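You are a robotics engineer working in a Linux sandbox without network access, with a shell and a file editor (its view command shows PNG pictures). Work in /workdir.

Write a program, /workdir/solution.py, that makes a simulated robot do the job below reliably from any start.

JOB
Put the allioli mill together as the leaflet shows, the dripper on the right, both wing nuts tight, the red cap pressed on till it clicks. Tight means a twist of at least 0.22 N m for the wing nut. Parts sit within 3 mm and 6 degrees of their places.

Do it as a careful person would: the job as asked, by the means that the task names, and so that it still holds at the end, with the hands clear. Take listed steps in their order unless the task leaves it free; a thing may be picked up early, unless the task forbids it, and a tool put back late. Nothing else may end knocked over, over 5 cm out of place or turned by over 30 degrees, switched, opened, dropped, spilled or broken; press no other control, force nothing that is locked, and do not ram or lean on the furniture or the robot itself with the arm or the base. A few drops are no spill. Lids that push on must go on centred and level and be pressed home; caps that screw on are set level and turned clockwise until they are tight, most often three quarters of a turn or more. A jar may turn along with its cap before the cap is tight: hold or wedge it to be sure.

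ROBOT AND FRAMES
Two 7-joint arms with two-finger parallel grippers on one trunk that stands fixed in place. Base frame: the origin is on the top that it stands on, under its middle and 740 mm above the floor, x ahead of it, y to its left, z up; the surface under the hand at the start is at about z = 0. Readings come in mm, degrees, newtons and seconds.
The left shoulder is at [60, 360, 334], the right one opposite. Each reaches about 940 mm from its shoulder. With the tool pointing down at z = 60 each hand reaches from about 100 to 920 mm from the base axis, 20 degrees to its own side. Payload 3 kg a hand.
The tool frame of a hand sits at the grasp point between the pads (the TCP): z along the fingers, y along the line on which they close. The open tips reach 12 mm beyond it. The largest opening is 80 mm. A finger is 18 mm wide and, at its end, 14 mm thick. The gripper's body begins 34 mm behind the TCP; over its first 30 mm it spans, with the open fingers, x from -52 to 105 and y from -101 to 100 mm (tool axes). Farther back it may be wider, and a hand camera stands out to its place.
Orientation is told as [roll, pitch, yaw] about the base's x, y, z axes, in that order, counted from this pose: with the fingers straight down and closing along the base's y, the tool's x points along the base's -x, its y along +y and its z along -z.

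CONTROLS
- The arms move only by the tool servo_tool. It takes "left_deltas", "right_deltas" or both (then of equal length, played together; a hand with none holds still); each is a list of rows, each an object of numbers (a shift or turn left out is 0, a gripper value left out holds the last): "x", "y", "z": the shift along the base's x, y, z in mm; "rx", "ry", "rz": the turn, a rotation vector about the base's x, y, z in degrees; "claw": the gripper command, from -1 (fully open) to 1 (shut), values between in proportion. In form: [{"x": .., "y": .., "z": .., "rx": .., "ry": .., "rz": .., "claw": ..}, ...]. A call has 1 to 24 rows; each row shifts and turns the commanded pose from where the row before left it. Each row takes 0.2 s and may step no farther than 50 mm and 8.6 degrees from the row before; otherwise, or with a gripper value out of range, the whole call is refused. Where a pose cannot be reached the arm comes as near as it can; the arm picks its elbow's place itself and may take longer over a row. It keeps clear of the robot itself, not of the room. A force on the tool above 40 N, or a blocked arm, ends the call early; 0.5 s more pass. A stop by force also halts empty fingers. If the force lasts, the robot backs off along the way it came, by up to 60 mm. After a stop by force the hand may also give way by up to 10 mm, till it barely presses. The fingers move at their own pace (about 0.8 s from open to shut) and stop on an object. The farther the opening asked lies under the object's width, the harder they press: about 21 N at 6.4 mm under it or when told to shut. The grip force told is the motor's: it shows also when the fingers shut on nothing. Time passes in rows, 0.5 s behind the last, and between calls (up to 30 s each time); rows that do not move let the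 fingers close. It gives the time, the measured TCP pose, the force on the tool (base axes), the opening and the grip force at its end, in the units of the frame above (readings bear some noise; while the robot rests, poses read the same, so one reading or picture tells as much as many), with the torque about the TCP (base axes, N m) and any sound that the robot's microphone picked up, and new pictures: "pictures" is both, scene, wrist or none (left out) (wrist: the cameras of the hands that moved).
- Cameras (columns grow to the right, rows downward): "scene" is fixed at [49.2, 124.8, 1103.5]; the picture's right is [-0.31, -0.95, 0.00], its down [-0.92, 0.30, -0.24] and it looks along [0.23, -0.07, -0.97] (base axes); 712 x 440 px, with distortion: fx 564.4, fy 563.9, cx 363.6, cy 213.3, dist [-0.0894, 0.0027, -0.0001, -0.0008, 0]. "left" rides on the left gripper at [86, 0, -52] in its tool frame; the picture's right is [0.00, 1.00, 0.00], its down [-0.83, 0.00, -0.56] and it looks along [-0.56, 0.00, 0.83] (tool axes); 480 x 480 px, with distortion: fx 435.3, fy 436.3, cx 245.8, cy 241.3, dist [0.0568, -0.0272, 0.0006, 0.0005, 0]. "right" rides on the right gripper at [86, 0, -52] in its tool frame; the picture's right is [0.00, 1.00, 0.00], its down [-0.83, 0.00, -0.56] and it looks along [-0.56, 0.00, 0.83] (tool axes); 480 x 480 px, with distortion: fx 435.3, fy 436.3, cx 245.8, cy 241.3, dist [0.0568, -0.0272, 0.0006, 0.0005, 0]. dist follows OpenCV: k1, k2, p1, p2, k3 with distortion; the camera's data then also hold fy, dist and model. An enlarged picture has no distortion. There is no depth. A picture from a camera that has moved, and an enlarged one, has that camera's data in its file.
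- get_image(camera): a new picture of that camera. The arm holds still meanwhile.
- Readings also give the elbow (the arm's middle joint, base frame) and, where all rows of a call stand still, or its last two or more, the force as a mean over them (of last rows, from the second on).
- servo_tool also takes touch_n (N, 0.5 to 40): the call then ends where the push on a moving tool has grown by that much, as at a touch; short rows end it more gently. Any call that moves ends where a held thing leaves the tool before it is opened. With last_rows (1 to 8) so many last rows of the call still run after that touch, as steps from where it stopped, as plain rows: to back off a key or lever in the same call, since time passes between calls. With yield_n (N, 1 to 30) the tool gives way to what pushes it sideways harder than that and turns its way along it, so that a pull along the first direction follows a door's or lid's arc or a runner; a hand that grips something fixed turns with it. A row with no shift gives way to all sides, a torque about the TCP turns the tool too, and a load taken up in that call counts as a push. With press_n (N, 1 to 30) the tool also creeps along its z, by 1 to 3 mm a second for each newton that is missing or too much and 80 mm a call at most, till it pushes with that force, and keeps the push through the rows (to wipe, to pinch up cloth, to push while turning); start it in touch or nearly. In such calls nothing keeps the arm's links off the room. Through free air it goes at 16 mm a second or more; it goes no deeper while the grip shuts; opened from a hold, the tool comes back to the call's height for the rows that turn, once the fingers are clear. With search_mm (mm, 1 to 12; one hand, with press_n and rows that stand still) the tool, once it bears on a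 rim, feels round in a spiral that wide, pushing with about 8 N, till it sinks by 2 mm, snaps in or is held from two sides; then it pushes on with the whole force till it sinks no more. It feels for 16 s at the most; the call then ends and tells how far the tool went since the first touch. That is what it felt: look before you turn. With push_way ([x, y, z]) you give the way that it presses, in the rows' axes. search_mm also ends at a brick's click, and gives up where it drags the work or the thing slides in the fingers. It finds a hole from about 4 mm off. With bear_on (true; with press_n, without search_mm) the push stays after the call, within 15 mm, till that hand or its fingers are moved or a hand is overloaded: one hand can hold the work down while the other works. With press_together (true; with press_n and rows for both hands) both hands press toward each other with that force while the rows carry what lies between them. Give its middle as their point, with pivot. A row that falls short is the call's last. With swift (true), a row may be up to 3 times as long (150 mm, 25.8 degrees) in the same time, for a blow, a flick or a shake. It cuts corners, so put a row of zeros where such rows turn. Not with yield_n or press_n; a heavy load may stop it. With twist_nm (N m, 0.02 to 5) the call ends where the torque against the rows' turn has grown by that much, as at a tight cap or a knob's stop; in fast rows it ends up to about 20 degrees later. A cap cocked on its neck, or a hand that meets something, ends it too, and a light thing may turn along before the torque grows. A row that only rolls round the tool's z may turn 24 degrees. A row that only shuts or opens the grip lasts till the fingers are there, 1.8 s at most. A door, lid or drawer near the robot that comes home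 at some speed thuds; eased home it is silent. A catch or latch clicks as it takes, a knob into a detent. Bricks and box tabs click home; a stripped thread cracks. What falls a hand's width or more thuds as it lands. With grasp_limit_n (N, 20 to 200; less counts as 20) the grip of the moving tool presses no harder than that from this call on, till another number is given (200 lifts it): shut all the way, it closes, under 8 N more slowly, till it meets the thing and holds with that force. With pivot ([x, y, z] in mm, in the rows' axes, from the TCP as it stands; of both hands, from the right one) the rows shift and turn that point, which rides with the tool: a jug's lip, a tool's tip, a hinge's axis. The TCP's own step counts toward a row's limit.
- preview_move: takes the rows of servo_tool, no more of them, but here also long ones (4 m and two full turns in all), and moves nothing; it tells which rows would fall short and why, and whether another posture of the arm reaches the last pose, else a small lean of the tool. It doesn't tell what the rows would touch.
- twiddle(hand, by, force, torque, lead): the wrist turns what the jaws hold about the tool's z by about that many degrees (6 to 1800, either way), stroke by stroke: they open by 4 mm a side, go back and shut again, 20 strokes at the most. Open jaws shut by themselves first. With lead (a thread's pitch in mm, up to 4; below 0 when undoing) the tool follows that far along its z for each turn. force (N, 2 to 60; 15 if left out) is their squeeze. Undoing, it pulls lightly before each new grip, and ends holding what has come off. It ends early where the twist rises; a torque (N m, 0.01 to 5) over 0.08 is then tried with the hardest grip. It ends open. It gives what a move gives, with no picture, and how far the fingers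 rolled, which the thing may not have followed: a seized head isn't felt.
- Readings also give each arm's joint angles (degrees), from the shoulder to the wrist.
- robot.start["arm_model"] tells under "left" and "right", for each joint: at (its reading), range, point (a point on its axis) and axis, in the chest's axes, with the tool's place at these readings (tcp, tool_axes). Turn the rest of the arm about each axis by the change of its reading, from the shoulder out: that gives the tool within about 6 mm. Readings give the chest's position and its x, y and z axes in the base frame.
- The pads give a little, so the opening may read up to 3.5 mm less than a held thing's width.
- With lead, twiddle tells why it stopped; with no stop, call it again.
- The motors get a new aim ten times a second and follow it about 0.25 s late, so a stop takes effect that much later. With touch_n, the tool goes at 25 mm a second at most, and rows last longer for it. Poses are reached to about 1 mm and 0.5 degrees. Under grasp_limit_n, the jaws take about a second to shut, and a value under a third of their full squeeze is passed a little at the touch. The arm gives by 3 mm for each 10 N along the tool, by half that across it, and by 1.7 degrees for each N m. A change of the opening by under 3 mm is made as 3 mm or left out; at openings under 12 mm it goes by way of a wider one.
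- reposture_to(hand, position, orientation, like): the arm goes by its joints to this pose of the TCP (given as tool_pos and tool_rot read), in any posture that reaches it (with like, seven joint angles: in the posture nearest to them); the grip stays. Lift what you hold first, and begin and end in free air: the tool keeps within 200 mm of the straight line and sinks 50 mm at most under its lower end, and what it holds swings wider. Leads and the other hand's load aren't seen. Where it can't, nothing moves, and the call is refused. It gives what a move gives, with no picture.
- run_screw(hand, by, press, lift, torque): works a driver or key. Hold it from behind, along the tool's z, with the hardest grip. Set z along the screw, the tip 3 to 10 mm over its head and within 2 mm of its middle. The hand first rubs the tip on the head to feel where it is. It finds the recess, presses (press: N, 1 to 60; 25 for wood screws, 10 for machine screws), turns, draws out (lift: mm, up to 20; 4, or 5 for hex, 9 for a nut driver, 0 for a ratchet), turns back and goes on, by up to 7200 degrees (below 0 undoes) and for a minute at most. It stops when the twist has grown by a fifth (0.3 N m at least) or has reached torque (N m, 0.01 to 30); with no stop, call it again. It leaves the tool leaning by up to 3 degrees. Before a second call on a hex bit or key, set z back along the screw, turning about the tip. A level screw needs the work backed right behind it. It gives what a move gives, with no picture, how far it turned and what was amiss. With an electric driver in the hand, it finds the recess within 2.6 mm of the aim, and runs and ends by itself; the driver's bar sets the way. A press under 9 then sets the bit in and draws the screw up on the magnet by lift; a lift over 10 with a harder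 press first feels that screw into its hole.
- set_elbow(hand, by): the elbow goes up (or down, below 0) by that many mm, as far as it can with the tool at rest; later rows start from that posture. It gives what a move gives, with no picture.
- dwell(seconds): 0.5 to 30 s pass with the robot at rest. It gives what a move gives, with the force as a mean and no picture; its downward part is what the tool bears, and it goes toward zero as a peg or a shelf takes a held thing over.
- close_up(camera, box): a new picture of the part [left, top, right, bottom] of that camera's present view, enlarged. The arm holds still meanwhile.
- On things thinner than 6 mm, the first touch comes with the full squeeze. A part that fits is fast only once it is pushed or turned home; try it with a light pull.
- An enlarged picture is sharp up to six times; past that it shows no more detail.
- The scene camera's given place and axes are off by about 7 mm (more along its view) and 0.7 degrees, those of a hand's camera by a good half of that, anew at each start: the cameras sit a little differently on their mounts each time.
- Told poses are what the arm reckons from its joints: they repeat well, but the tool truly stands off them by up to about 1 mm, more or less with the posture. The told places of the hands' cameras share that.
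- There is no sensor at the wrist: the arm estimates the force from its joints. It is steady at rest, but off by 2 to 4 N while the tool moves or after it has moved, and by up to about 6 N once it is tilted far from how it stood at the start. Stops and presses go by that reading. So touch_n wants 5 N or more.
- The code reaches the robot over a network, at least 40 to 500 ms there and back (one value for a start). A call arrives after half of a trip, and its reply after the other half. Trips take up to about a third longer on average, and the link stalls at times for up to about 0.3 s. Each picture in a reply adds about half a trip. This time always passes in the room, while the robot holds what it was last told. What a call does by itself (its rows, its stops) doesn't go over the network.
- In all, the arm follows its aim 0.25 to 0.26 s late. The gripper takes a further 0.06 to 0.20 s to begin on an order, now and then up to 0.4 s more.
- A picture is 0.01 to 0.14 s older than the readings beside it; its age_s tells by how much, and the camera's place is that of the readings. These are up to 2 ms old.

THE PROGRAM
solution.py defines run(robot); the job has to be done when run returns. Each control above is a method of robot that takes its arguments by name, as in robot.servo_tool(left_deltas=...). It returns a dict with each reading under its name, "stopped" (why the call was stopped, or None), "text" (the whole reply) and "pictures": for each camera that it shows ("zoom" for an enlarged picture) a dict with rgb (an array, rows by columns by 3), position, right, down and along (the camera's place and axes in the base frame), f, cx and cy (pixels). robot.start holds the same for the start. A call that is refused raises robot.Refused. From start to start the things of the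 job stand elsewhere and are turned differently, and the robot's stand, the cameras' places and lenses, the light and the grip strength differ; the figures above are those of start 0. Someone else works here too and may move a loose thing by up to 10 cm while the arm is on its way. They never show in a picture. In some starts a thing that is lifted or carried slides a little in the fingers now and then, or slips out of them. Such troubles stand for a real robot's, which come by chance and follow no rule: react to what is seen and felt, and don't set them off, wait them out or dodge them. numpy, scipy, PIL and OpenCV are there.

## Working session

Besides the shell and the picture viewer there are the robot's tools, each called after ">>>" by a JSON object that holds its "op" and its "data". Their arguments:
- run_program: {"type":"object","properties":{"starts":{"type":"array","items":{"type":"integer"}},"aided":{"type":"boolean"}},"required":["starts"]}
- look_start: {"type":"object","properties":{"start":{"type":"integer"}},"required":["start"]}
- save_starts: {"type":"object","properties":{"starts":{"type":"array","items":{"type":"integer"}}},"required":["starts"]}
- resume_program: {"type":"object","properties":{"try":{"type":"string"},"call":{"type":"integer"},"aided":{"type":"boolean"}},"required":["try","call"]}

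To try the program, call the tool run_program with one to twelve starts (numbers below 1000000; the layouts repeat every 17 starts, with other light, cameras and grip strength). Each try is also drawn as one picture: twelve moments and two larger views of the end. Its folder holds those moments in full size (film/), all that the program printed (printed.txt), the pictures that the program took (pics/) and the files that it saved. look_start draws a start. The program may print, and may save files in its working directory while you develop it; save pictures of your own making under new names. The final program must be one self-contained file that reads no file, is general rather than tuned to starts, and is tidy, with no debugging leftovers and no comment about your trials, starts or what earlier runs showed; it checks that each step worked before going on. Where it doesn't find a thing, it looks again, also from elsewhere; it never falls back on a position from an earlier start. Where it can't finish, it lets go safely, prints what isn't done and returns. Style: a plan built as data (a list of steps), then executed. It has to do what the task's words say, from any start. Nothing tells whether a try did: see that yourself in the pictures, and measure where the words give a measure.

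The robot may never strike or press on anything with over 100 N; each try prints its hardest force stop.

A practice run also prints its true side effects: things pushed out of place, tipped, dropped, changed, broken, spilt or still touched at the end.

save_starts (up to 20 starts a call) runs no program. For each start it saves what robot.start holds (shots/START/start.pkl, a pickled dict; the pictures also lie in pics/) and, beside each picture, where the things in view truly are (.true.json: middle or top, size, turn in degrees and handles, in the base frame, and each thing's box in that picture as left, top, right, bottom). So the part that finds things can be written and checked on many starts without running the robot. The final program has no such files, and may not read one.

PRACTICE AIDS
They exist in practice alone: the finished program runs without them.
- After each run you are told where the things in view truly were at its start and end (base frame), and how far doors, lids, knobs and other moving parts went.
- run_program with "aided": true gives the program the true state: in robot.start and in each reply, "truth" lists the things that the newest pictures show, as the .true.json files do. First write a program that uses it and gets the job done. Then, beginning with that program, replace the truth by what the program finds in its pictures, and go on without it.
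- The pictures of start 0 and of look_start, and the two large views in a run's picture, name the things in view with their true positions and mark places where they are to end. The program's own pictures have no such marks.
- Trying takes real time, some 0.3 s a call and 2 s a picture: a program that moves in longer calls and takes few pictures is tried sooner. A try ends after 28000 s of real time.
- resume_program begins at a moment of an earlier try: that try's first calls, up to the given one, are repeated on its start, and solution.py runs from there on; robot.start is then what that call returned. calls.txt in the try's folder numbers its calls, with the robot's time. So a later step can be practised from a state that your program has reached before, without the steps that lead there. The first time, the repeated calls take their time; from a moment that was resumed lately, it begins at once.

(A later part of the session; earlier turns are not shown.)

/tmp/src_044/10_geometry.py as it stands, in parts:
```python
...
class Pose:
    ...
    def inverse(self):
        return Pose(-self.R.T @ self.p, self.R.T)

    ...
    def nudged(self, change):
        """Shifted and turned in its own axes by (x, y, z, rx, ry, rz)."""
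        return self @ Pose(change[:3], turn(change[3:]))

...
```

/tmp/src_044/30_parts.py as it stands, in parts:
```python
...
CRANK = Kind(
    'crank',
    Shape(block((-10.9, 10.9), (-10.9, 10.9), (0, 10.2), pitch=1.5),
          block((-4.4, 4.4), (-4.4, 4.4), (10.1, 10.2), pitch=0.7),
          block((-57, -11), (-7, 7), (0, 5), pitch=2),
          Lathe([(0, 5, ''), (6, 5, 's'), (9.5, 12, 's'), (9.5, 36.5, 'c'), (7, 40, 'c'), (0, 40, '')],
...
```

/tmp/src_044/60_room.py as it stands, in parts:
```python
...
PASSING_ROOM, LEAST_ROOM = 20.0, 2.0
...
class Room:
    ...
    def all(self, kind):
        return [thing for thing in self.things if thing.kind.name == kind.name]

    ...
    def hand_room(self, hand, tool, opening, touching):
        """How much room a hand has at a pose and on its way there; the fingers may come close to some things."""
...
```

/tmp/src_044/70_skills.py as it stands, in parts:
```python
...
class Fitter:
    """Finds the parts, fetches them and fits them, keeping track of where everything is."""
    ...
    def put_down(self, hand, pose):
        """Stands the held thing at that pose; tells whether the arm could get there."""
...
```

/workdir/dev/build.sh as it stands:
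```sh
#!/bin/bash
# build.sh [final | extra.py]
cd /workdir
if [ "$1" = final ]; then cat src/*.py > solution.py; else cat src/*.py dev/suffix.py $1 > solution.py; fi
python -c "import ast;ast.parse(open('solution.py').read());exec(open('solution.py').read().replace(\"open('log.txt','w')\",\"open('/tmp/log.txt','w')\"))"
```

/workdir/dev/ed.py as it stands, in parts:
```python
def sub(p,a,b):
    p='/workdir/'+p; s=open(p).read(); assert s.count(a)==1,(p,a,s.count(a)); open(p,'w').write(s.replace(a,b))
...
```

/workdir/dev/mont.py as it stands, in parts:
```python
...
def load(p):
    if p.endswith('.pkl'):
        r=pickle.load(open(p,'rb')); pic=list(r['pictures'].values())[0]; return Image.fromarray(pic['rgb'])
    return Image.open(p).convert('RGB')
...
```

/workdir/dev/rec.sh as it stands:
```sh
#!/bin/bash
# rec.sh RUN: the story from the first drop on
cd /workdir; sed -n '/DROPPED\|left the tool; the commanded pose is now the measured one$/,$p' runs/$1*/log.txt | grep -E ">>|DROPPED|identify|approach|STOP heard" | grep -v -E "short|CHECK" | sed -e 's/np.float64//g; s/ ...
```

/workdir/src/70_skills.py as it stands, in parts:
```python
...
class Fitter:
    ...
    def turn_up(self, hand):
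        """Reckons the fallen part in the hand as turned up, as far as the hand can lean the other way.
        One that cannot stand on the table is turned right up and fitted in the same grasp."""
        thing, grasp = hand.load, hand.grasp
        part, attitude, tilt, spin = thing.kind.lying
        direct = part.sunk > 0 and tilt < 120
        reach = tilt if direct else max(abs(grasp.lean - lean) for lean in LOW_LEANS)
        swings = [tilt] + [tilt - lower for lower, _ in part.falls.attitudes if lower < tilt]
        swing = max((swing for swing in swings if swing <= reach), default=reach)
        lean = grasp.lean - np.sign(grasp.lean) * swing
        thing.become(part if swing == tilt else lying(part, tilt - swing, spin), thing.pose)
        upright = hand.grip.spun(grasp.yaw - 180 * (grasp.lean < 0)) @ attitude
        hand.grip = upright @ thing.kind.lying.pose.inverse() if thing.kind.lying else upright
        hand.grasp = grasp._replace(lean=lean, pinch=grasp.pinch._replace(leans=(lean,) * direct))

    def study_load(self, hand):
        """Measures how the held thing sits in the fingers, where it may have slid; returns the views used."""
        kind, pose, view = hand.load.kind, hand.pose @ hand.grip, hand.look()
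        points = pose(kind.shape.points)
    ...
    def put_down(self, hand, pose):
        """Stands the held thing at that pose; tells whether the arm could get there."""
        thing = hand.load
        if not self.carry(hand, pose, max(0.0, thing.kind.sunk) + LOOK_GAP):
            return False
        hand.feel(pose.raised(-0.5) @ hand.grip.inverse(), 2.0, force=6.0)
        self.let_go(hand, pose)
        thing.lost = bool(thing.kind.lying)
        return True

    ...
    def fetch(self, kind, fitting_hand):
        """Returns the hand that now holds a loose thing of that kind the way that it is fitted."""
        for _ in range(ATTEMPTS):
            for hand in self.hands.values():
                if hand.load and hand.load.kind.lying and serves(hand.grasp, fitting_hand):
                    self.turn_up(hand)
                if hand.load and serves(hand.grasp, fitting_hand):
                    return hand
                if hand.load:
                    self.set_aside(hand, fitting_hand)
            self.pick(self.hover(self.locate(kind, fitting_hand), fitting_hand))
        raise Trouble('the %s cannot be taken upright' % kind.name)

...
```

```bash
cd /workdir && W=200 dev/rec.sh 044_start240 70
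```

```text
[197 360] >> right nut
[206 376] approach ('nut','left',None,p0,165,17,[0.0,0.0],y-91,l15,(31.0),'room 24.1 strain 0.27') 4.1s
[230 417] approach ('nut','right',None,p0,195,17,[0.0,0.0],y27,l0,(31.0),'room 20.1 strain 0.03') 2.7s
[234 420] approach ('nut','right',None,p0,180,17,[0.0,0.0],y20,l0,(31.0),'room 12.5 strain 0.00') 2.0s
[254 443] >> right nut tight
[292 569] >> beater
[299 581] approach ('beater','right',None,p0,45,18,[0.0,0.0],y45,l0,38,'room 8.0 strain 0.00') 3.0s
[319 609] >> dripper
[326 619] approach ('dripper','right',None,p0,60,40,[0.0,0.0],y60,l0,56,'room 25.0 strain 0.00') 2.4s
[348 646] >> dripper lid
[355 656] approach ('dripper lid','right',None,p0,0,13,[0.0,0.0],y0,l30,(29.0),'room 10.8 strain 0.00') 2.3s
[374 684] approach ('dripper lid','right',None,p0,15,13,[0.0,0.0],y15,l0,(29.0),'room 19.5 strain 0.00') 2.3s
[393 710] >> crank
[400 721] approach ('crank','right',None,p1,30,19,[-49.0,0.0],y30,l42,35,'room 20.3 strain 0.00') 2.0s
[419 749] approach ('crank','right',None,p0,180,22,[0.0,0.0],y-15,l0,38,'room 14.4 strain 0.00') 2.2s
[428 760] servo r 24 [448.5,-327.1,246.3] [-0.2,0.1,3.5] F [0.3,0.2,1.4] Mz -0.11 op 0.0 [5,-20,0,154,0,46,2] STOP heard: thud | stopped in row 12 (right hand): the held thing left the tool; the comma
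[428 760] >> crank: the right hand was stopped: stopped in row 12 (right hand): the held thing left the tool; the commanded pose is now the measured one
[433 765] identify i166 crank ((153,0),[467.9,-249.2,-0.1],-121,1,0.89) 18s true []
[434 765] identify i167 crank ((153,0),[468.2,-249.0,-0.3],-121,1,0.86) 10s true []
[437 798] approach ('crank','right',(153,0),p7,150,35,[-29.0,-1.0],y29,l0,(44.9178017043628),'room 6.7 strain 0.00') 6.2s
[457 830] identify i173 crank ((153,0),[480.8,-398.8,0.3],-22,0,0.92) 19s true []
[458 830] identify i174 crank ((153,0),[481.2,-398.3,0.1],-21,0,0.87) 10s true []
[461 867] approach ('crank','right',(153,0),p0,180,19,[0.0,0.0],y-201,l-20,35,'room 5.3 strain 0.00') 6.8s
[481 896] identify i180 crank ((153,0),[463.4,-394.0,-0.1],161,2,0.95) 19s true []
[482 896] identify i181 crank ((153,0),[463.7,-393.1,-0.4],161,1,0.83) 10s true []
[485 931] approach ('crank','right',(153,0),p7,330,35,[-29.0,-1.0],y-229,l0,(44.9178017043628),'room 17.9 strain 0.00') 6.0s
[505 962] identify i187 crank ((153,0),[477.4,-401.1,0.3],-10,1,0.9) 16s true []
[506 962] identify i188 crank ((153,0),[477.9,-401.0,0.0],-11,1,0.85) 8s true []
[509 991] approach ('crank','right',(153,0),p1,0,19,[0.0,0.0],y-11,l42,35,'room 6.0 strain 0.00') 4.8s
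[528 1018] identify i194 crank ((153,0),[498.5,-401.9,0.4],-10,0,0.88) 14s true []
[529 1018] identify i195 crank ((153,0),[499.0,-401.6,-0.2],-10,1,0.86) 8s true []
[532 1045] approach ('crank','right',(153,0),p1,0,19,[0.0,0.0],y-10,l42,35,'room 6.0 strain 0.00') 3.8s
[553 1079] identify i201 crank ((153,0),[458.1,-394.8,-0.0],172,2,0.92) 13s true []
[554 1079] identify i202 crank ((153,0),[458.2,-393.5,-0.5],172,1,0.8) 7s true []
[557 1104] approach ('crank','right',(153,0),p5,180,14,[-28.0,0.0],y-8,l0,(24.0),'room 18.0 strain 0.00') 4.1s
[576 1140] identify i208 crank [] 11s true []
[582 1159] identify i209 crank ((153,0),[379.8,177.9,-0.0],53,1,0.93) 18s true []
[583 1159] identify i210 crank ((153,0),[380.2,178.5,-0.2],53,1,0.87) 10s true []
[586 1194] approach ('crank','left',(153,0),p0,180,19,[0.0,0.0],y-127,l-20,35,'room 5.3 strain 0.00') 5.7s
[607 1225] identify i216 crank [] 12s true []
[613 1244] identify i217 crank ((153,0),[296.6,228.9,-0.1],174,1,0.92) 15s true []
[614 1244] identify i218 crank ((153,0),[296.6,229.1,-0.2],174,1,0.86) 6s true []
[619 1276] approach ('crank','right',(153,0),p0,180,19,[0.0,0.0],y-6,l-20,35,'room 5.3 strain 0.56') 5.9s
[637 1304] identify i224 crank ((153,0),[378.0,-146.6,-0.3],172,0,0.77) 14s true []
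[638 1304] identify i225 crank ((153,0),[377.9,-146.2,-0.7],173,3,0.77) 9s true []
[642 1336] approach ('crank','right',(153,0),p5,0,14,[-28.0,0.0],y-187,l0,(24.0),'room 16.6 strain 0.00') 7.0s
[662 1368] identify i231 crank [] 12s true []
[668 1387] identify i232 crank ((153,0),[297.8,227.6,-0.1],54,1,0.91) 17s true []
[669 1387] identify i233 crank ((153,0),[298.3,228.0,-0.5],54,0,0.87) 8s true []
[675 1426] approach ('crank','right',(153,0),p0,180,19,[0.0,0.0],y-126,l-20,35,'room 5.6 strain 0.58') 8.9s
[682 1434] >> crank: the crank cannot be taken upright
[696 1462] identify i239 crank [] 13s true []
[702 1482] identify i240 crank ((153,0),[301.4,229.1,-0.2],175,1,0.96) 16s true []
[703 1482] identify i241 crank ((153,0),[301.2,229.5,-0.2],175,1,0.85) 8s true []
[708 1518] approach ('crank','right',(153,0),p0,180,19,[0.0,0.0],y-5,l-20,35,'room 5.4 strain 0.56') 7.3s
[728 1548] identify i247 crank ((153,0),[375.6,-145.8,-0.3],175,1,0.8) 15s true []
[729 1548] identify i248 crank ((153,0),[376.2,-145.9,-0.2],175,0,0.64) 10s true []
[733 1576] identify i250 crank ((153,0),[376.4,-146.0,-0.1],175,0,0.85) 14s true []
[734 1576] identify i251 crank ((153,0),[376.9,-145.6,-0.3],175,1,0.74) 10s true []
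[738 1610] approach ('crank','right',(153,0),p5,0,14,[-28.0,0.0],y-185,l0,(24.0),'room 18.4 strain 0.00') 6.6s
[759 1645] identify i257 crank [] 12s true []
[765 1664] identify i258 crank ((153,0),[278.4,226.1,0.0],176,0,0.96) 19s true []
[766 1664] identify i259 crank ((153,0),[278.6,226.3,-0.3],176,0,0.83) 8s true []
[771 1704] approach ('crank','right',(153,0),p0,180,19,[0.0,0.0],y-4,l-20,35,'room 5.4 strain 0.54') 9.0s
[792 1734] identify i265 crank ((153,0),[376.8,-144.4,-0.3],173,0,0.83) 16s true []
[793 1734] identify i266 crank [] 9s true []
[797 1763] identify i268 crank ((153,0),[376.9,-144.4,-0.1],174,0,0.86) 17s true []
[798 1763] identify i269 crank ((153,0),[377.4,-144.2,-0.3],174,1,0.77) 10s true []
[802 1799] approach ('crank','right',(153,0),p5,0,14,[-28.0,0.0],y-186,l0,(24.0),'room 18.4 strain 0.00') 6.4s
[821 1831] identify i275 crank [] 13s true []
```

```bash
cd /workdir && for s in 241 243 244; do echo == $s; grep -E ">>|identify|approach" runs/044_start$s/log.txt | grep -v -E "short|CHECK" | sed -e 's/np.float64//g; s/, /,/g; s/  */ /g' | cut -c1-190 | sed -n '/wing nut/,$p' | head -50; done
```

```text
== 241
[106 162] >> left wing nut
[115 177] approach ('wing nut','right',None,'pinch',2,-90,37,[0.0,0.0],'yaw',42,'lean',0,'open',51.4,'room 17.6 strain 0.00') 2.4s
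[134 201] >> left nut tight
[168 321] >> right wing nut
[177 338] approach ('wing nut','left',None,'pinch',3,270,37,[0.0,0.0],'yaw',-90,'lean',15,'open',(47.4),'room 25.0 strain 0.24') 7.6s
[201 375] approach ('wing nut','right',None,'pinch',1,-30,17,[0.0,0.0],'yaw',12,'lean',0,'open',(33.0),'room 6.9 strain 0.00') 2.4s
[205 379] approach ('wing nut','right',None,'pinch',3,0,37,[0.0,0.0],'yaw',0,'lean',0,'open',(47.4),'room 23.5 strain 0.00') 1.6s
[211 386] >> right wing nut: the wing nut is not between the fingers
[217 394] identify i091 wing nut ((180,90),[330.5,-145.6,-0.1],-90,7,0.79) 21s true []
[218 394] identify i092 wing nut (None,[330.4,-144.9,0.0],1,0,0.91) 17s true []
[221 436] approach ('wing nut','right',None,'pinch',3,120,37,[0.0,0.0],'yaw',-240,'lean',-20,'open',(47.4),'room 7.4 strain 0.00') 8.9s
[242 470] approach ('wing nut','right',None,'pinch',1,30,17,[0.0,0.0],'yaw',84,'lean',0,'open',(33.0),'room 20.3 strain 0.00') 4.0s
[245 475] >> right wing nut: the fingers met something beside the wing nut
[251 483] identify i111 wing nut ((180,90),[364.2,-175.2,-0.2],101,11,0.84) 23s true []
[252 483] identify i112 wing nut (None,[363.4,-176.4,0.0],20,0,0.91) 14s true []
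[255 523] approach ('wing nut','right',None,'pinch',2,90,37,[0.0,0.0],'yaw',-250,'lean',0,'open',51.4,'room 25.0 strain 0.00') 7.1s
[277 551] >> right nut tight
[313 678] >> beater
[320 688] approach ('beater','right',None,'pinch',0,45,18,[0.0,0.0],'yaw',45,'lean',0,'open',38,'room 8.0 strain 0.00') 3.5s
[338 716] >> dripper
[345 727] approach ('dripper','right',None,'pinch',0,60,40,[0.0,0.0],'yaw',60,'lean',0,'open',56,'room 25.0 strain 0.00') 2.0s
[364 753] >> dripper lid
[371 764] approach ('dripper lid','right',None,'pinch',0,60,13,[0.0,0.0],'yaw',60,'lean',30,'open',(29.0),'room 25.0 strain 0.00') 2.4s
[390 793] approach ('dripper lid','right',None,'pinch',0,0,13,[0.0,0.0],'yaw',0,'lean',0,'open',(29.0),'room 20.6 strain 0.00') 2.3s
[408 819] >> crank
[416 834] approach ('crank','right',None,'pinch',1,165,19,[-49.0,0.0],'yaw',-195,'lean',-10,'open',35,'room 14.4 strain 0.11') 4.0s
[440 872] approach ('crank','right',None,'pinch',0,180,22,[0.0,0.0],'yaw',87,'lean',0,'open',38,'room 17.3 strain 0.00') 2.6s
[459 898] >> red cap
[466 909] approach ('red cap','right',None,'pinch',0,330,18,[0.0,0.0],'yaw',-30,'lean',42,'open',(32.0),'room 19.9 strain 0.00') 2.4s
[486 938] approach ('red cap','right',None,'pinch',0,75,18,[0.0,0.0],'yaw',75,'lean',0,'open',(32.0),'room 20.9 strain 0.00') 2.5s
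[506 965] >> crank to the left
[511 972] >> The mill is put together.
== 243
[110 155] >> left wing nut
[119 169] approach ('wing nut','right',None,'pinch',1,210,17,[0.0,0.0],'yaw',-22,'lean',0,'open',(33.0),'room 16.1 strain 0.00') 3.7s
[130 181] >> left wing nut: the right hand was stopped: stopped in row 6 (right hand): the held thing left the tool; the commanded pose is now the measured one
[135 186] identify i053 wing nut ((180,90),[411.3,-185.2,-0.1],101,13,0.85) 24s true []
[136 186] identify i054 wing nut (None,[409.5,-186.1,0.0],18,0,0.73) 10s true []
[139 228] approach ('wing nut','right',None,'pinch',0,0,17,[0.0,0.0],'yaw',43,'lean',0,'open',(31.0),'room 21.5 strain 2.59') 14.2s
[150 243] set_e r 0 {'hand': 'right','by': 400} [234.3,-22.7,300.2] [-0.1,0.0,43.2] F [0.9,1.4,-0.6] Mz 0.11 op 16.1 [46,-29,16,151,9,57,12] right hand out of reach,approached as far as the 
[160 253] >> left nut tight
[194 372] >> right wing nut
[204 394] approach ('wing nut','left',None,'pinch',1,210,17,[0.0,0.0],'yaw',-133,'lean',55,'open',(79.0),'room 4.6 strain 0.95') 13.8s
[212 403] >> right wing nut: the wing nut is not between the fingers
[221 416] identify i088 beater (None,[465.1,-161.7,15.0],73,0,0.87) 16s true []
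[222 416] identify i089 beater (None,[465.4,-161.4,15.0],89,0,0.93) 8s true []
[222 416] identify i090 wing nut ((125,90),[406.5,-225.8,0.2],-137,3,0.98) 21s true []
[223 416] identify i091 wing nut ((125,90),[407.0,-225.0,-0.1],-136,2,0.93) 12s true []
[226 476] approach ('wing nut','right',(125,90),'pinch',0,180,37,[0.0,0.0],'yaw',44,'lean',-20,'open',53.4,'room 10.8 strain 1.18') 5.0s
[246 504] identify i101 wing nut ((90,72),[483.2,-352.2,0.0],-136,2,0.85) 23s true []
[247 504] identify i102 wing nut ((90,72),[483.2,-352.4,-0.2],-135,0,0.85) 11s true []
[250 539] approach ('wing nut','right',(90,72),'pinch',0,180,37,[0.0,0.0],'yaw',45,'lean',-20,'open',53.4,'room 24.8 strain 0.00') 6.0s
[270 566] identify i111 wing nut ((180,90),[490.2,-352.2,-0.3],-29,10,0.82) 25s true []
[271 566] identify i112 wing nut (None,[489.0,-352.4,0.0],60,0,0.96) 10s true []
[274 601] approach ('wing nut','right',None,'pinch',0,-15,17,[0.0,0.0],'yaw',45,'lean',0,'open',(31.0),'room 25.0 strain 0.00') 5.7s
[292 623] >> right nut tight
[329 743] >> beater
[336 755] approach ('beater','right',None,'pinch',0,75,18,[0.0,0.0],'yaw',75,'lean',0,'open',38,'room 8.0 strain 0.00') 3.7s
[359 783] >> dripper
[366 793] approach ('dripper','right',None,'pinch',0,60,40,[0.0,0.0],'yaw',60,'lean',0,'open',56,'room 21.2 strain 0.00') 2.1s
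[370 796] approach ('dripper','right',None,'pinch',0,45,40,[0.0,0.0],'yaw',45,'lean',0,'open',56,'room 25.0 strain 0.00') 1.5s
[389 819] >> dripper lid
[396 830] approach ('dripper lid','right',None,'pinch',0,60,13,[0.0,0.0],'yaw',60,'lean',30,'open',(29.0),'room 24.3 strain 0.00') 1.9s
[418 858] approach ('dripper lid','right',None,'pinch',0,15,13,[0.0,0.0],'yaw',15,'lean',0,'open',(29.0),'room 25.0 strain 0.00') 2.4s
[436 882] >> crank
[443 894] approach ('crank','right',None,'pinch',1,120,19,[-49.0,0.0],'yaw',-240,'lean',-10,'open',35,'room 20.5 strain 0.00') 2.7s
[465 922] approach ('crank','right',None,'pinch',0,180,22,[0.0,0.0],'yaw',74,'lean',0,'open',38,'room 20.2 strain 0.00') 2.2s
[485 947] >> red cap
[492 958] approach ('red cap','right',None,'pinch',0,0,18,[0.0,0.0],'yaw',0,'lean',30,'open',(32.0),'room 25.0 strain 0.00') 1.8s
[511 983] approach ('red cap','right',None,'pinch',0,60,18,[0.0,0.0],'yaw',60,'lean',0,'open',(32.0),'room 25.0 strain 0.00') 1.9s
[530 1008] >> crank to the left
[535 1014] >> The mill is put together.
== 244
[107 177] >> left wing nut
[119 201] approach ('wing nut','left',None,'pinch',2,90,37,[0.0,0.0],'yaw',-188,'lean',-10,'open',51.4,'room 18.1 strain 0.20') 8.3s
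[123 207] approach ('wing nut','left',None,'pinch',3,180,37,[0.0,0.0],'yaw',-180,'lean',-10,'open',(47.4),'room 16.4 strain 0.20') 4.2s
[146 254] approach ('wing nut','right',None,'pinch',0,15,17,[0.0,0.0],'yaw',-266,'lean',0,'open',(31.0),'room 21.8 strain 0.34') 5.7s
[150 259] approach ('wing nut','right',None,'pinch',1,30,17,[0.0,0.0],'yaw',-264,'lean',0,'open',(33.0),'room 21.7 strain 0.34') 4.2s
[154 268] approach ('wing nut','right',None,'pinch',0,165,17,[0.0,0.0],'yaw',-143,'lean',0,'open',(31.0),'room 25.0 strain 0.34') 5.1s
[164 283] set_e r 0 {'hand': 'right','by': 400} [254.2,-32.9,299.3] [0.0,0.0,-143.7] F [-0.1,0.8,-0.5] Mz 0.09 op 15.1 [-91,31,151,151,-17,58,-143] right hand out of reach,approached as far 
[178 305] >> left nut tight
[213 436] >> right wing nut
[223 456] approach ('wing nut','left',None,'pinch',3,315,37,[0.0,0.0],'yaw',-45,'lean',15,'open',(47.4),'room 7.3 strain 0.35') 8.4s
[247 500] approach ('wing nut','right',None,'pinch',0,-15,17,[0.0,0.0],'yaw',-16,'lean',0,'open',(31.0),'room 15.4 strain 0.14') 2.9s
[251 505] approach ('wing nut','right',None,'pinch',1,-30,17,[0.0,0.0],'yaw',-20,'lean',0,'open',(33.0),'room 15.5 strain 0.14') 2.3s
[255 509] approach ('wing nut','right',None,'pinch',1,-30,17,[0.0,0.0],'yaw',-6,'lean',0,'open',(33.0),'room 10.5 strain 0.14') 1.8s
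[277 540] >> right nut tight
[311 673] >> beater
[318 686] approach ('beater','right',None,'pinch',0,60,18,[0.0,0.0],'yaw',60,'lean',0,'open',38,'room 8.0 strain 0.00') 2.6s
[335 714] >> dripper
[342 727] approach ('dripper','right',None,'pinch',0,90,40,[0.0,0.0],'yaw',90,'lean',0,'open',56,'room 25.0 strain 0.00') 3.0s
[359 753] >> dripper lid
[368 771] approach ('dripper lid','left',None,'pinch',0,330,13,[0.0,0.0],'yaw',-30,'lean',-20,'open',(29.0),'room 20.6 strain 0.73') 6.0s
[394 822] approach ('dripper lid','right',None,'pinch',0,0,13,[0.0,0.0],'yaw',0,'lean',0,'open',(29.0),'room 24.2 strain 0.24') 2.8s
[412 851] >> crank
[419 864] approach ('crank','right',None,'pinch',1,300,19,[-49.0,0.0],'yaw',-60,'lean',42,'open',35,'room 20.4 strain 0.00') 2.5s
[438 892] approach ('crank','right',None,'pinch',0,180,22,[0.0,0.0],'yaw',86,'lean',0,'open',38,'room 20.2 strain 0.00') 2.5s
[455 920] >> red cap
[489 932] >> red cap: the red cap is out of reach
[506 963] approach ('red cap','right',None,'pinch',0,30,18,[0.0,0.0],'yaw',30,'lean',55,'open',(56.0),'room 4.6 strain 0.56') 12.1s
[529 1001] approach ('red cap','right',None,'pinch',0,60,18,[0.0,0.0],'yaw',60,'lean',0,'open',(32.0),'room 20.1 strain 0.00') 2.2s
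[546 1028] >> crank to the left
[551 1036] >> The mill is put together.
```

```bash
cd /workdir && cat dev/state.py; cat dev/ed.py; cat dev/mont.py; sed -n '425,436p' runs/044_start240/calls.txt | cut -c1-200; ls runs/044_start240 | grep state; grep -n -E "^\[(46[1-9]|47[0-9]) " runs/044_start240/log.txt | cut -c1-220
```

```text
exec(open('/workdir/dev/plan_test.py').read().split("if __name__")[0])
def load_state(f):
    st=eval(open(f).read()); F=Fitter(FakeRobot(0)); F.room.things=[]
    for k,p,d in st['things']: vars(F.room.add(globals()[k],Pose(*p))).update(d)
    F.base=F.room.things[st['base']]; F.fitted={k:F.room.things[i] for k,i in st['fitted'].items()}
    for n,d in st['hands'].items():
        h=F.hands[n]; h.mount=np.array(d['mount']); h.home,h.mill,h.aim,h.berth=[Pose(*d[k]) for k in('home','mill','aim','berth')]
    return F
def why(F,h,tool,opening,touching):
    for back in (0,25,HOVER):
        p=backed_off(tool,back)
        for nm,pts in (('hand',p(HAND_POINTS)),('fore',forearm_points(h,p)),('fing',p(finger_points(opening)))):
            print(back,nm,'zmin %.0f'%pts[:,2].min(),[(t.kind.name,round(t.distance(pts),1)) for t in F.room.things if t.distance(pts)<25])
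def sub(p,a,b):
    p='/workdir/'+p; s=open(p).read(); assert s.count(a)==1,(p,a,s.count(a)); open(p,'w').write(s.replace(a,b))
def between(p,a,b,new):
    p='/workdir/'+p; s=open(p).read(); i=s.index(a); j=s.index(b,i) if b else len(s); open(p,'w').write(s[:i]+new+s[j:])
G,S,P,V,A,R,K,L='src/10_geometry.py src/20_solids.py src/30_parts.py src/40_vision.py src/50_arm.py src/60_room.py src/70_skills.py src/80_plan.py'.split()
import sys, pickle, numpy as np
from PIL import Image, ImageDraw
def load(p):
    if p.endswith('.pkl'):
        r=pickle.load(open(p,'rb')); pic=list(r['pictures'].values())[0]; return Image.fromarray(pic['rgb'])
    return Image.open(p).convert('RGB')
def mont(paths, out, cols=3, rot=True, size=480):
    n=len(paths); rows=(n+cols-1)//cols
    W=Image.new('RGB',(size*min(cols,n),size*rows))
    for j,p in enumerate(paths):
        im=load(p)
        if rot and im.size[0]==im.size[1]: im=im.rotate(180)
        s=size/max(im.size); im=im.resize((int(im.size[0]*s),int(im.size[1]*s)),Image.LANCZOS)
        ImageDraw.Draw(im).text((3,3),p.split('/')[-1],fill=(255,255,0))
        W.paste(im,((j%cols)*size,(j//cols)*size))
    W.save(out)
if __name__=='__main__':
    a=sys.argv[1:]; size=480; cols=3
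    while a[0].startswith('-'):
        if a[0]=='-s': size=int(a[1])
        if a[0]=='-c': cols=int(a[1])
        a=a[2:]
    mont(a,'/tmp/m.png',cols=cols,size=size)
425 755.8 s servo_tool
426 757.1 s servo_tool
427 757.4 s preview_move
428 760.4 s servo_tool
429 761.3 s servo_tool
430 761.5 s preview_move
431 763.8 s servo_tool
432 765.3 s servo_tool
433 765.5 s get_image
434 783.1 s close_up
435 794.0 s preview_move
436 795.3 s servo_tool
state_beater.txt
state_bridge.txt
state_crank.txt
state_dripper.txt
state_dripper_lid.txt
state_left_nut_tight.txt
state_left_wing_nut.txt
state_mortar.txt
state_right_nut_tight.txt
state_right_wing_nut.txt
state_splash_ring.txt
555:[461   867]     servo r 24  [499.6, -405.5, 72.1] [-0.4, -20.2, 159.1] F [-0.4, 0.6, 0.8] Mz -0.25 op 35.1 [10, 21, -16, 134, 15, 47, -178]  
556:[461   867]  approach ('crank', 'right', (153, 0), 'pinch', 0, 180, 19, [0.0, 0.0], 'yaw', -201, 'lean', -20, 'open', 35, 'room 5.3 strain 0.00') 6.8s
557:[462   867]   fit f175 x p [481.0, -398.8, -0.3] yaw -21.3 tilt 1.7 d [-0.0, -0.5, -0.4] [-0.5, -1.1, -0.1] sup 0.72 n 155
558:[462   867]   fit f176 x p [480.8, -398.1, -0.2] yaw -27.8 tilt 2.2 d [-0.4, -0.2, -0.3] [1.9, 1.5, 38.5] sup 0.49 n 231
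559:[462   867]   fit f177 x p [480.6, -400.8, -0.2] yaw -0.2 tilt 9.8 d [-1.5, -2.0, -0.3] [-9.5, 1.6, -23.9] sup 0.35 n 336
560:[463   869]     servo r 4 {'touch_n': 8.0} [492.7, -404.0, 53.4] [-0.4, -20.2, 158.9] F [-0.1, -1.0, 1.1] Mz -0.28 op 35.1   
561:[464   871]     servo r 8 {'touch_n': 8.0} [479.7, -399.3, 16.3] [0.0, -19.9, 158.8] F [0.2, 0.1, -1.0] Mz -0.15 op 35.1   
562:[465   871]   fit f178 x p [480.8, -398.5, -0.4] yaw -21.3 tilt 1.2 d [-0.2, 0.2, -0.1] [0.8, 0.4, 0.0] sup 0.69 n 72
563:[466   873]     servo r 1  [480.0, -399.3, 16.5] [0.0, -19.8, 158.8] F [0.1, 0.1, -1.1] Mz -0.15 op 35.1   
564:[467   874]     servo r 1  [479.7, -398.5, 16.1] [0.0, -19.8, 158.8] F [-0.6, -0.3, -2.4] Mz -0.19 op 35.1   
565:[468   874]     servo r 1  [479.8, -398.6, 16.2] [0.0, -19.8, 158.8] F [-0.6, -0.3, -2.5] Mz -0.19 op 35.1   
566:[469   876]     servo r 1  [480.3, -398.2, 16.4] [0.4, -20.2, 158.6] F [-0.5, 0.3, -0.9] Mz -0.12 op 18.2   
567:[470   877]     servo r 3  [479.9, -398.3, 27.6] [0.4, -20.2, 158.7] F [0.1, -0.2, -0.9] Mz -0.03 op 18.2   
568:[472   884]     servo r 24  [482.2, -400.2, 148.3] [0.2, 25.4, 23.9] F [0.4, 0.9, 0.9] Mz -0.1 op 18.2 [12, 9, -13, 135, -10, 60, -19]  
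569:[473   886]     servo r 9  [483.0, -401.0, 74.8] [0.5, 40.6, -21.4] F [1.3, -0.2, -0.4] Mz -0.18 op 18.2 [8, 29, -18, 121, 17, 73, 0]  
570:[474   888]     servo r 8 {'touch_n': 6.0} [483.1, -401.0, 60.3] [0.4, 40.5, -21.4] F [0.0, -0.8, -1.9] Mz -0.24 op 18.2   
571:[475   889]     servo r 1  [483.1, -401.0, 60.3] [0.5, 40.5, -21.4] F [0.1, -1.1, -1.8] Mz -0.24 op 35.1   
572:[476   891]     servo r 3  [491.6, -404.2, 71.6] [0.4, 40.5, -21.4] F [0.5, -0.3, -1.2] Mz -0.2 op 35.1   
573:[477   892]     servo r 2  [518.3, -416.1, 106.1] [0.5, 40.5, -21.4] F [0.4, -0.7, -0.9] Mz -0.12 op 35.1   
574:[479   895]     servo r 11  [378.7, -298.9, 409.5] [-0.2, 34.0, -0.3] F [-0.8, 0.0, 0.4] Mz -0.24 op 35.1 [20, -20, -11, 126, 2, 107, 11]  
```

View /workdir/runs/044_start240/i174.jpg

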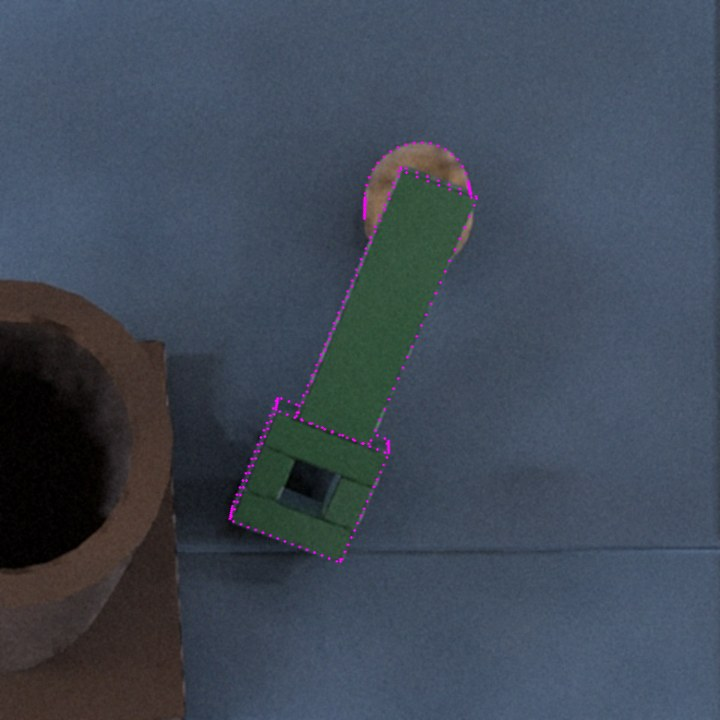

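```bash
cd /workdir && ls dev; cat dev/resume*.py dev/res*.sh 2>/dev/null | head -40; grep -n "_restore" -r dev --include=*.py --include=*.sh | head
```

```text
armfit.py
brief.sh
build.sh
cover.py
drops.py
drops2.py
ed.py
explore_lib.py
fit_base.py
fit_parts.py
idlib.py
kin.py
lib.py
mc.py
mont.py
nuts.py
plan_test.py
plot.py
rec.sh
refine.py
resume.sh
show.sh
state.py
stats.py
suffix.py
surv.py
test_seek.py
vis.py
#!/bin/bash
# resume.sh RUN step_name [last_step_name] [extra.py]: builds solution.py to go on from that step; prints try and call
cd /workdir; d=$(ls -d runs/$1*|head -1); s=$d/state_$2.txt
{ echo "_STATE=$(cat $s)"; echo "Fitter.survey=lambda self:_restore(self,_STATE)"; echo "_names=[s.name.replace(' ','_') for s in PLAN]; _FULL=PLAN; PLAN=PLAN[_names.index('$2'):_names.index('${3:-red_cap}')+1]"; [ -n "$4" ] && cat $4; } > /tmp/resume_extra.py
dev/build.sh /tmp/resume_extra.py; echo "try $(basename $d) call $(python -c "import numpy as np;print(eval(open('$s').read())['call'])")"
dev/suffix.py:76:def _restore(F,st):
dev/resume.sh:4:{ echo "_STATE=$(cat $s)"; echo "Fitter.survey=lambda self:_restore(self,_STATE)"; echo "_names=[s.name.replace(' ','_') for s in PLAN]; _FULL=PLAN; PLAN=PLAN[_names.index('$2'):_names.index('${3:-red_cap}')+1]"; [ -n "$4" ] && cat $4; } > /tmp/resume_extra.py
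```

```bash
cd /workdir && python - <<'E'
exec(open('dev/ed.py').read())
sub(K,"""        hand.grasp = grasp._replace(lean=lean, pinch=grasp.pinch._replace(leans=(lean,) * direct))
""","""        hand.grasp = grasp._replace(lean=lean, pinch=grasp.pinch._replace(leans=(lean,) * direct))
        if part is CRANK and tilt > 120:
            # Stood straight on its end it would fall back; leant sideways too, it topples onto its side.
            hand.grip = hand.grip.nudged([0, 0, 0, 35, 0, 0])
""")
E
cat > /tmp/x.py <<'E'
_r0=Fitter.survey
def _sv(self):
    _r0(self); self.room.all(CRANK)[0].lost=True
    for h in self.hands.values(): h.aim=h.pose
Fitter.survey=_sv
E
dev/resume.sh 044_start240 crank crank_to_the_left /tmp/x.py
```

```text
try 044_start240 call 393
```

>>> {"op": "resume_program", "data": {"try": "044_start240", "call": 433}}

```text
start 240: the program ran to its end; ended at 1116 s after 169 calls; force stops 0; side effects: none; picture: runs/045_start240/film.png
truly, at the start (base frame, mm): small yellow mortar middle [203.0, 206.0, 31.0], turned -86.0 degrees; splash ring middle [277.0, 366.0, 13.0], turned -86.0 degrees; mill bridge middle [423.0, 317.0, 21.0], turned -93.0 degrees; amber oil dripper middle [417.0, -235.0, 47.0], turned -87.0 degrees; dripper lid middle [306.0, -265.0, 12.0], turned -96.0 degrees; beater middle [422.0, -320.0, 97.0], turned -87.0 degrees; green crank middle [242.0, -388.0, 20.0], turned -106.0 degrees; wing nut middle [252.0, -227.0, 11.0], turned -80.0 degrees; wing nut middle [202.0, -157.0, 11.0], turned -77.0 degrees; red hub cap middle [188.0, -327.0, 9.0], turned -84.0 degrees; allioli mill leaflet middle [590.0, 20.0, 133.0], turned -88.0 degrees; beater holder middle [419.0, -280.0, 49.0],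 turned -87.0 degrees
truly, at the end (base frame, mm): small yellow mortar middle [300.0, 0.0, 49.0], turned -86.0 degrees; splash ring middle [300.0, 0.0, 86.0], turned -146.0 degrees; mill bridge middle [300.0, 0.0, 113.0], turned -90.0 degrees; amber oil dripper middle [300.0, -35.0, 129.0], turned -57.0 degrees; dripper lid middle [301.0, -35.0, 164.0], turned -21.0 degrees; beater middle [300.0, 0.0, 119.0], turned -91.0 degrees; green crank middle [301.0, 25.0, 200.0], turned -92.0 degrees; wing nut middle [300.0, 85.0, 131.0], turned 160.0 degrees; wing nut middle [300.0, -85.0, 131.0], turned -49.0 degrees; red hub cap middle [300.0, 1.0, 200.0], turned -116.0 degrees
crank: the right hand was stopped: stopped in row 10 (right hand): the held thing left the tool; the commanded pose is now the mea
The mill is put together.
```

```bash
cd /workdir && grep -E ">>|identify|approach|heard" runs/045_start240/log.txt | sed -e 's/np.float64//g; s/, /,/g; s/  */ /g' | cut -c1-200; sed -n '/p0\|.pinch., 0, 180, 19/,+16p' runs/045_start240/log.txt | cut -c1-200 | head -24
```

```text
[393 0] >> crank
[395 766] identify i002 crank ((153,0),[468.0,-249.2,-0.1],-121,1,0.9) 18s true []
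[396 766] identify i003 crank ((153,0),[468.3,-249.0,-0.2],-121,1,0.88) 10s true []
[399 800] approach ('crank','right',(153,0),'pinch',7,150,35,[-29.0,-1.0],'yaw',29,'lean',0,'open',(44.9178017043628),'room 6.7 strain 0.00') 4.4s
[416 828] identify i009 crank ((90,90),[477.5,-412.4,-0.1],46,3,0.9) 18s true []
[417 828] identify i010 crank ((90,90),[477.4,-412.0,-0.1],45,4,0.76) 9s true []
[420 862] approach ('crank','right',(90,90),'pinch',3,90,40,[-8.0,0.0],'yaw',-225,'lean',0,'open',(50.0),'room 25.0 strain 0.00') 4.9s
[431 875] >> crank: the right hand was stopped: stopped in row 10 (right hand): the held thing left the tool; the commanded pose is now the measured one
[436 882] identify i016 crank ((90,-90),[398.3,-416.0,-0.2],-99,2,0.79) 18s true []
[437 882] identify i017 crank ((90,-90),[398.3,-415.5,-0.7],-99,3,0.74) 9s true []
[440 915] approach ('crank','right',(90,-90),'pinch',0,180,19,[0.0,0.0],'yaw',81,'lean',-20,'open',35,'room 25.0 strain 0.00') 4.5s
[459 943] identify i023 crank (None,[501.1,-352.6,0.0],76,0,0.89) 18s true []
[460 943] identify i024 crank (None,[501.4,-352.2,0.0],76,0,0.74) 9s true []
[463 976] approach ('crank','right',None,'pinch',1,90,19,[-49.0,0.0],'yaw',90,'lean',0,'open',35,'room 22.0 strain 0.00') 3.7s
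[486 1010] approach ('crank','right',None,'pinch',0,180,22,[0.0,0.0],'yaw',-15,'lean',0,'open',38,'room 13.6 strain 0.00') 1.8s
[505 1036] >> short 0.7
[509 1039] >> CHECK [ 0.4 0.7 -0. ] 6.2 -0.3
[509 1039] >> red cap
[516 1050] approach ('red cap','right',None,'pinch',0,30,18,[0.0,0.0],'yaw',30,'lean',55,'open',(32.0),'room 4.6 strain 0.00') 1.6s
[537 1082] approach ('red cap','right',None,'pinch',0,90,18,[0.0,0.0],'yaw',90,'lean',0,'open',(32.0),'room 21.5 strain 0.00') 1.4s
[552 1102] >> short 2.3
[553 1105] servo r 10 {'press_n': 15} [300.8,2.4,208.5] [0.1,0.3,89.0] F [-3.0,-1.7,15.1] Mz -0.17 op 16.6 [10,-11,47,148,12,41,-42] heard: snap
[557 1109] >> CHECK [-0.8 0.3 -0.3] 0.6 -1.0
[557 1109] >> crank to the left
[560 1112] >> CHECK crank 2.2 0.8
[562 1116] >> The mill is put together.
[440   915]  approach ('crank', 'right', (90, -90), 'pinch', 0, 180, 19, [0.0, 0.0], 'yaw', 81, 'lean', -20, 'open', 35, 'room 25.0 strain 0.00') 4.5s
[441   915]   fit f018 x p [398.6, -415.9, -1.9] yaw -99.1 tilt 1.7 d [0.5, 0.4, -1.2] [0.9, -1.9, -0.5] sup 0.76 n 397
[441   915]   fit f019 x p [401.9, -418.1, -1.2] yaw -145.1 tilt 3.1 d [-1.4, 4.3, -0.3] [0.2, -0.2, -1.5] sup 0.27 n 392
[441   915]   fit f020 x p [399.7, -417.2, -1.4] yaw -88.7 tilt 1.5 d [2.3, 0.1, -0.6] [2.0, -1.6, -35.0] sup 0.31 n 395
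[442   918]     servo r 5 {'touch_n': 8.0} [397.2, -430.4, 54.3] [0.2, -20.0, 80.7] F [0.3, -0.5, -0.5] Mz -0.07 op 34.6   
[443   920]     servo r 9 {'touch_n': 8.0} [398.9, -416.7, 16.5] [0.3, -20.1, 80.7] F [0.3, 0.1, 0.1] Mz -0.09 op 34.6 [41, 28, -47, 152, 84, 40, -164]  
[444   920]   fit f021 x p [398.5, -415.6, -1.5] yaw -98.9 tilt 1.8 d [-0.3, -0.2, 0.4] [0.0, 0.6, 0.3] sup 0.75 n 184
[445   921]     servo r 1  [398.6, -416.4, 16.6] [-0.3, -19.9, 81.4] F [-0.3, -1.0, -0.2] Mz -0.12 op 34.6   
[446   922]     servo r 1  [398.5, -415.6, 16.6] [-0.3, -19.9, 81.3] F [-0.3, -1.0, -0.4] Mz -0.1 op 34.6   
[447   924]     servo r 1  [398.5, -415.6, 16.6] [-0.3, -19.9, 81.3] F [-0.3, -1.0, -0.3] Mz -0.1 op 17.7   
[448   925]     servo r 3  [398.5, -416.0, 28.2] [-0.3, -19.9, 81.3] F [0.7, 1.2, -1.2] Mz -0.14 op 17.7   
[450   931]     servo r 24  [485.8, -398.8, 71.2] [-1.1, 42.8, -7.4] F [-1.7, 0.2, 0.6] Mz -0.15 op 17.7 [7, 31, -13, 118, 6, 75, -4]  
[451   932]     servo r 1  [486.2, -399.3, 47.6] [-1.1, 42.8, -7.8] F [0.5, 0.1, 0.0] Mz -0.16 op 17.7   
[452   934]     servo r 8 {'touch_n': 6.0} [485.6, -399.1, 32.9] [-1.1, 42.8, -7.8] F [-0.5, 0.2, -0.3] Mz -0.06 op 17.7   
[453   936]     servo r 1  [485.5, -399.1, 32.8] [-1.1, 42.8, -7.8] F [-0.5, 0.3, -0.1] Mz -0.05 op 34.6   
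[454   937]     servo r 2  [495.8, -399.8, 44.2] [-1.1, 42.8, -7.8] F [-1.2, 1.0, -0.9] Mz -0.06 op 34.6   
[455   938]     servo r 2  [525.8, -403.1, 76.6] [-1.1, 42.8, -7.8] F [-1.3, 0.1, -0.6] Mz -0.21 op 34.6   
```

```bash
cd /workdir && dev/resume.sh 044_start240 crank crank /tmp/x.py
```

```text
try 044_start240 call 393
```

>>> {"op": "resume_program", "data": {"try": "044_start240", "call": 457}}

```text
start 240: the program ran to its end; ended at 933 s after 41 calls; force stops 1, the hardest at 40 N; side effects: none; picture: runs/046_start240/film.png
truly, at the start (base frame, mm): small yellow mortar middle [203.0, 206.0, 31.0], turned -86.0 degrees; splash ring middle [277.0, 366.0, 13.0], turned -86.0 degrees; mill bridge middle [423.0, 317.0, 21.0], turned -93.0 degrees; amber oil dripper middle [417.0, -235.0, 47.0], turned -87.0 degrees; dripper lid middle [306.0, -265.0, 12.0], turned -96.0 degrees; beater middle [422.0, -320.0, 97.0], turned -87.0 degrees; green crank middle [242.0, -388.0, 20.0], turned -106.0 degrees; wing nut middle [252.0, -227.0, 11.0], turned -80.0 degrees; wing nut middle [202.0, -157.0, 11.0], turned -77.0 degrees; red hub cap middle [188.0, -327.0, 9.0], turned -84.0 degrees; allioli mill leaflet middle [590.0, 20.0, 133.0], turned -88.0 degrees; beater holder middle [419.0, -280.0, 49.0], turned -87.0 degrees
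truly, at the end (base frame, mm): small yellow mortar middle [300.0, 0.0, 49.0], turned -86.0 degrees; splash ring middle [300.0, 0.0, 86.0], turned -146.0 degrees; mill bridge middle [300.0, 0.0, 113.0], turned -90.0 degrees; amber oil dripper middle [300.0, -35.0, 129.0], turned -57.0 degrees; dripper lid middle [301.0, -35.0, 164.0], turned -21.0 degrees; beater middle [301.0, 0.0, 119.0], turned -91.0 degrees; green crank middle [401.0, -415.0, 11.0], turned 60.0 degrees; wing nut middle [300.0, 85.0, 131.0], turned 160.0 degrees; wing nut middle [300.0, -85.0, 131.0], turned -49.0 degrees; red hub cap middle [188.0, -327.0, 9.0], turned -84.0 degrees
crank: there is no free spot for the crank
crank: there is no free spot for the crank
crank: there is no free spot for the crank
crank: there is no free spot for the crank
crank: there is no free spot for the crank
crank: there is no free spot for the crank
crank: there is no free spot for the crank
crank: there is no free spot for the crank
crank: there is no free spot for the crank
crank: there is no free spot for the crank
gave up at the step "crank"
the right hand was stopped: stopped in row 14 (right hand): the force on the tool passed its limit at 40 N (the readings are from 
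Not done: crank
```

>>> {"op": "resume_program", "data": {"try": "044_start240", "call": 528}}

```text
start 240: the program ran to its end; ended at 1273 s after 96 calls; force stops 0; side effects: none; picture: runs/047_start240/film.png
truly, at the start (base frame, mm): small yellow mortar middle [203.0, 206.0, 31.0], turned -86.0 degrees; splash ring middle [277.0, 366.0, 13.0], turned -86.0 degrees; mill bridge middle [423.0, 317.0, 21.0], turned -93.0 degrees; amber oil dripper middle [417.0, -235.0, 47.0], turned -87.0 degrees; dripper lid middle [306.0, -265.0, 12.0], turned -96.0 degrees; beater middle [422.0, -320.0, 97.0], turned -87.0 degrees; green crank middle [242.0, -388.0, 20.0], turned -106.0 degrees; wing nut middle [252.0, -227.0, 11.0], turned -80.0 degrees; wing nut middle [202.0, -157.0, 11.0], turned -77.0 degrees; red hub cap middle [188.0, -327.0, 9.0], turned -84.0 degrees; allioli mill leaflet middle [590.0, 20.0, 133.0], turned -88.0 degrees; beater holder middle [419.0, -280.0, 49.0], turned -87.0 degrees
truly, at the end (base frame, mm): small yellow mortar middle [300.0, 0.0, 49.0], turned -86.0 degrees; splash ring middle [300.0, 0.0, 86.0], turned -146.0 degrees; mill bridge middle [300.0, 0.0, 113.0], turned -90.0 degrees; amber oil dripper middle [300.0, -35.0, 129.0], turned -57.0 degrees; dripper lid middle [301.0, -35.0, 164.0], turned -21.0 degrees; beater middle [300.0, 0.0, 119.0], turned -91.0 degrees; green crank middle [301.0, 26.0, 198.0], turned -91.0 degrees; wing nut middle [300.0, 85.0, 131.0], turned 160.0 degrees; wing nut middle [300.0, -85.0, 131.0], turned -49.0 degrees; red hub cap middle [188.0, -327.0, 9.0], turned -84.0 degrees
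crank: the right hand was stopped: stopped in row 6 (right hand): the held thing left the tool; the commanded pose is now the meas
The mill is put together.
```

```bash
cd /workdir && for r in 046 047; do grep -E ">>|identify|approach|heard" runs/${r}_start240/log.txt | sed -e 's/np.float64//g; s/, /,/g; s/  */ /g' | cut -c1-170 | head -30; done
```

```text
[393 0] >> crank
[395 831] identify i002 crank ((153,0),[481.1,-398.6,0.4],-21,0,0.96) 18s true []
[396 831] identify i003 crank ((153,0),[481.5,-398.4,-0.2],-21,1,0.91) 11s true []
[399 868] approach ('crank','right',(153,0),'pinch',0,180,19,[0.0,0.0],'yaw',-201,'lean',-20,'open',35,'room 5.4 strain 0.00') 4.2s
[406 876] >> crank: there is no free spot for the crank
[408 880] >> crank: there is no free spot for the crank
[410 884] >> crank: there is no free spot for the crank
[412 889] >> crank: there is no free spot for the crank
[414 893] >> crank: there is no free spot for the crank
[416 897] >> crank: there is no free spot for the crank
[418 902] >> crank: there is no free spot for the crank
[420 906] >> crank: there is no free spot for the crank
[422 910] >> crank: there is no free spot for the crank
[424 914] >> crank: there is no free spot for the crank
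[424 914] >> gave up at the step "crank"
[428 922] >> the right hand was stopped: stopped in row 14 (right hand): the force on the tool passed its limit at 40 N (the readings are from after the stop); the comman
[434 933] >> Not done: crank
[393 0] >> crank
[395 1020] identify i002 crank ((153,0),[499.7,-403.6,0.2],-10,1,0.88) 21s true []
[396 1020] identify i003 crank ((153,0),[500.1,-403.2,0.2],-10,1,0.86) 11s true []
[399 1056] approach ('crank','right',(153,0),'pinch',1,0,19,[0.0,0.0],'yaw',-10,'lean',42,'open',35,'room 5.9 strain 0.00') 3.6s
[418 1082] identify i009 crank ((90,-90),[518.0,-410.5,0.0],-111,2,0.83) 21s true []
[419 1082] identify i010 crank ((90,-90),[518.2,-409.9,-0.1],-110,3,0.76) 9s true []
[422 1117] approach ('crank','right',(90,-90),'pinch',0,180,19,[0.0,0.0],'yaw',70,'lean',-20,'open',35,'room 23.7 strain 0.00') 3.2s
[432 1129] >> crank: the right hand was stopped: stopped in row 6 (right hand): the held thing left the tool; the commanded pose is now the measured one
[437 1135] identify i016 crank ((90,-90),[524.1,-477.4,-0.1],-57,2,0.9) 18s true []
[438 1135] identify i017 crank ((90,-90),[524.0,-476.8,-0.0],-57,3,0.78) 10s true []
[441 1170] approach ('crank','right',(90,-90),'pinch',0,180,19,[0.0,0.0],'yaw',-237,'lean',-20,'open',35,'room 25.0 strain 0.00') 3.9s
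[462 1205] identify i023 crank (None,[527.5,-408.4,0.0],5,0,0.81) 19s true []
[463 1205] identify i024 crank (None,[527.7,-408.1,0.0],5,0,0.81) 9s true []
[467 1242] approach ('crank','right',None,'pinch',0,180,22,[0.0,0.0],'yaw',-175,'lean',0,'open',38,'room 20.2 strain 0.87') 4.0s
[483 1266] >> short 0.7
[487 1269] >> CHECK [-0.2 0.8 -0. ] 6.1 -1.1
[489 1273] >> The mill is put together.
```

```bash
cd /workdir && python - <<'E'
exec(open('dev/ed.py').read())
sub(K,"hand.grip.nudged([0, 0, 0, 35, 0, 0])","hand.grip.nudged([0, 0, 0, 28, 0, 0])")
sub(K,"""        if hand.load:
            self.put_down(hand, hand.load.pose)
""","""        thing = hand.load
        if thing and self.room.hand_room(hand, thing.pose @ hand.grip.inverse(), hand.opening, [thing]) > LEAST_ROOM:
            self.put_down(hand, thing.pose)
""")
E
dev/resume.sh 044_start240 crank crank /tmp/x.py
```

```text
try 044_start240 call 393
```

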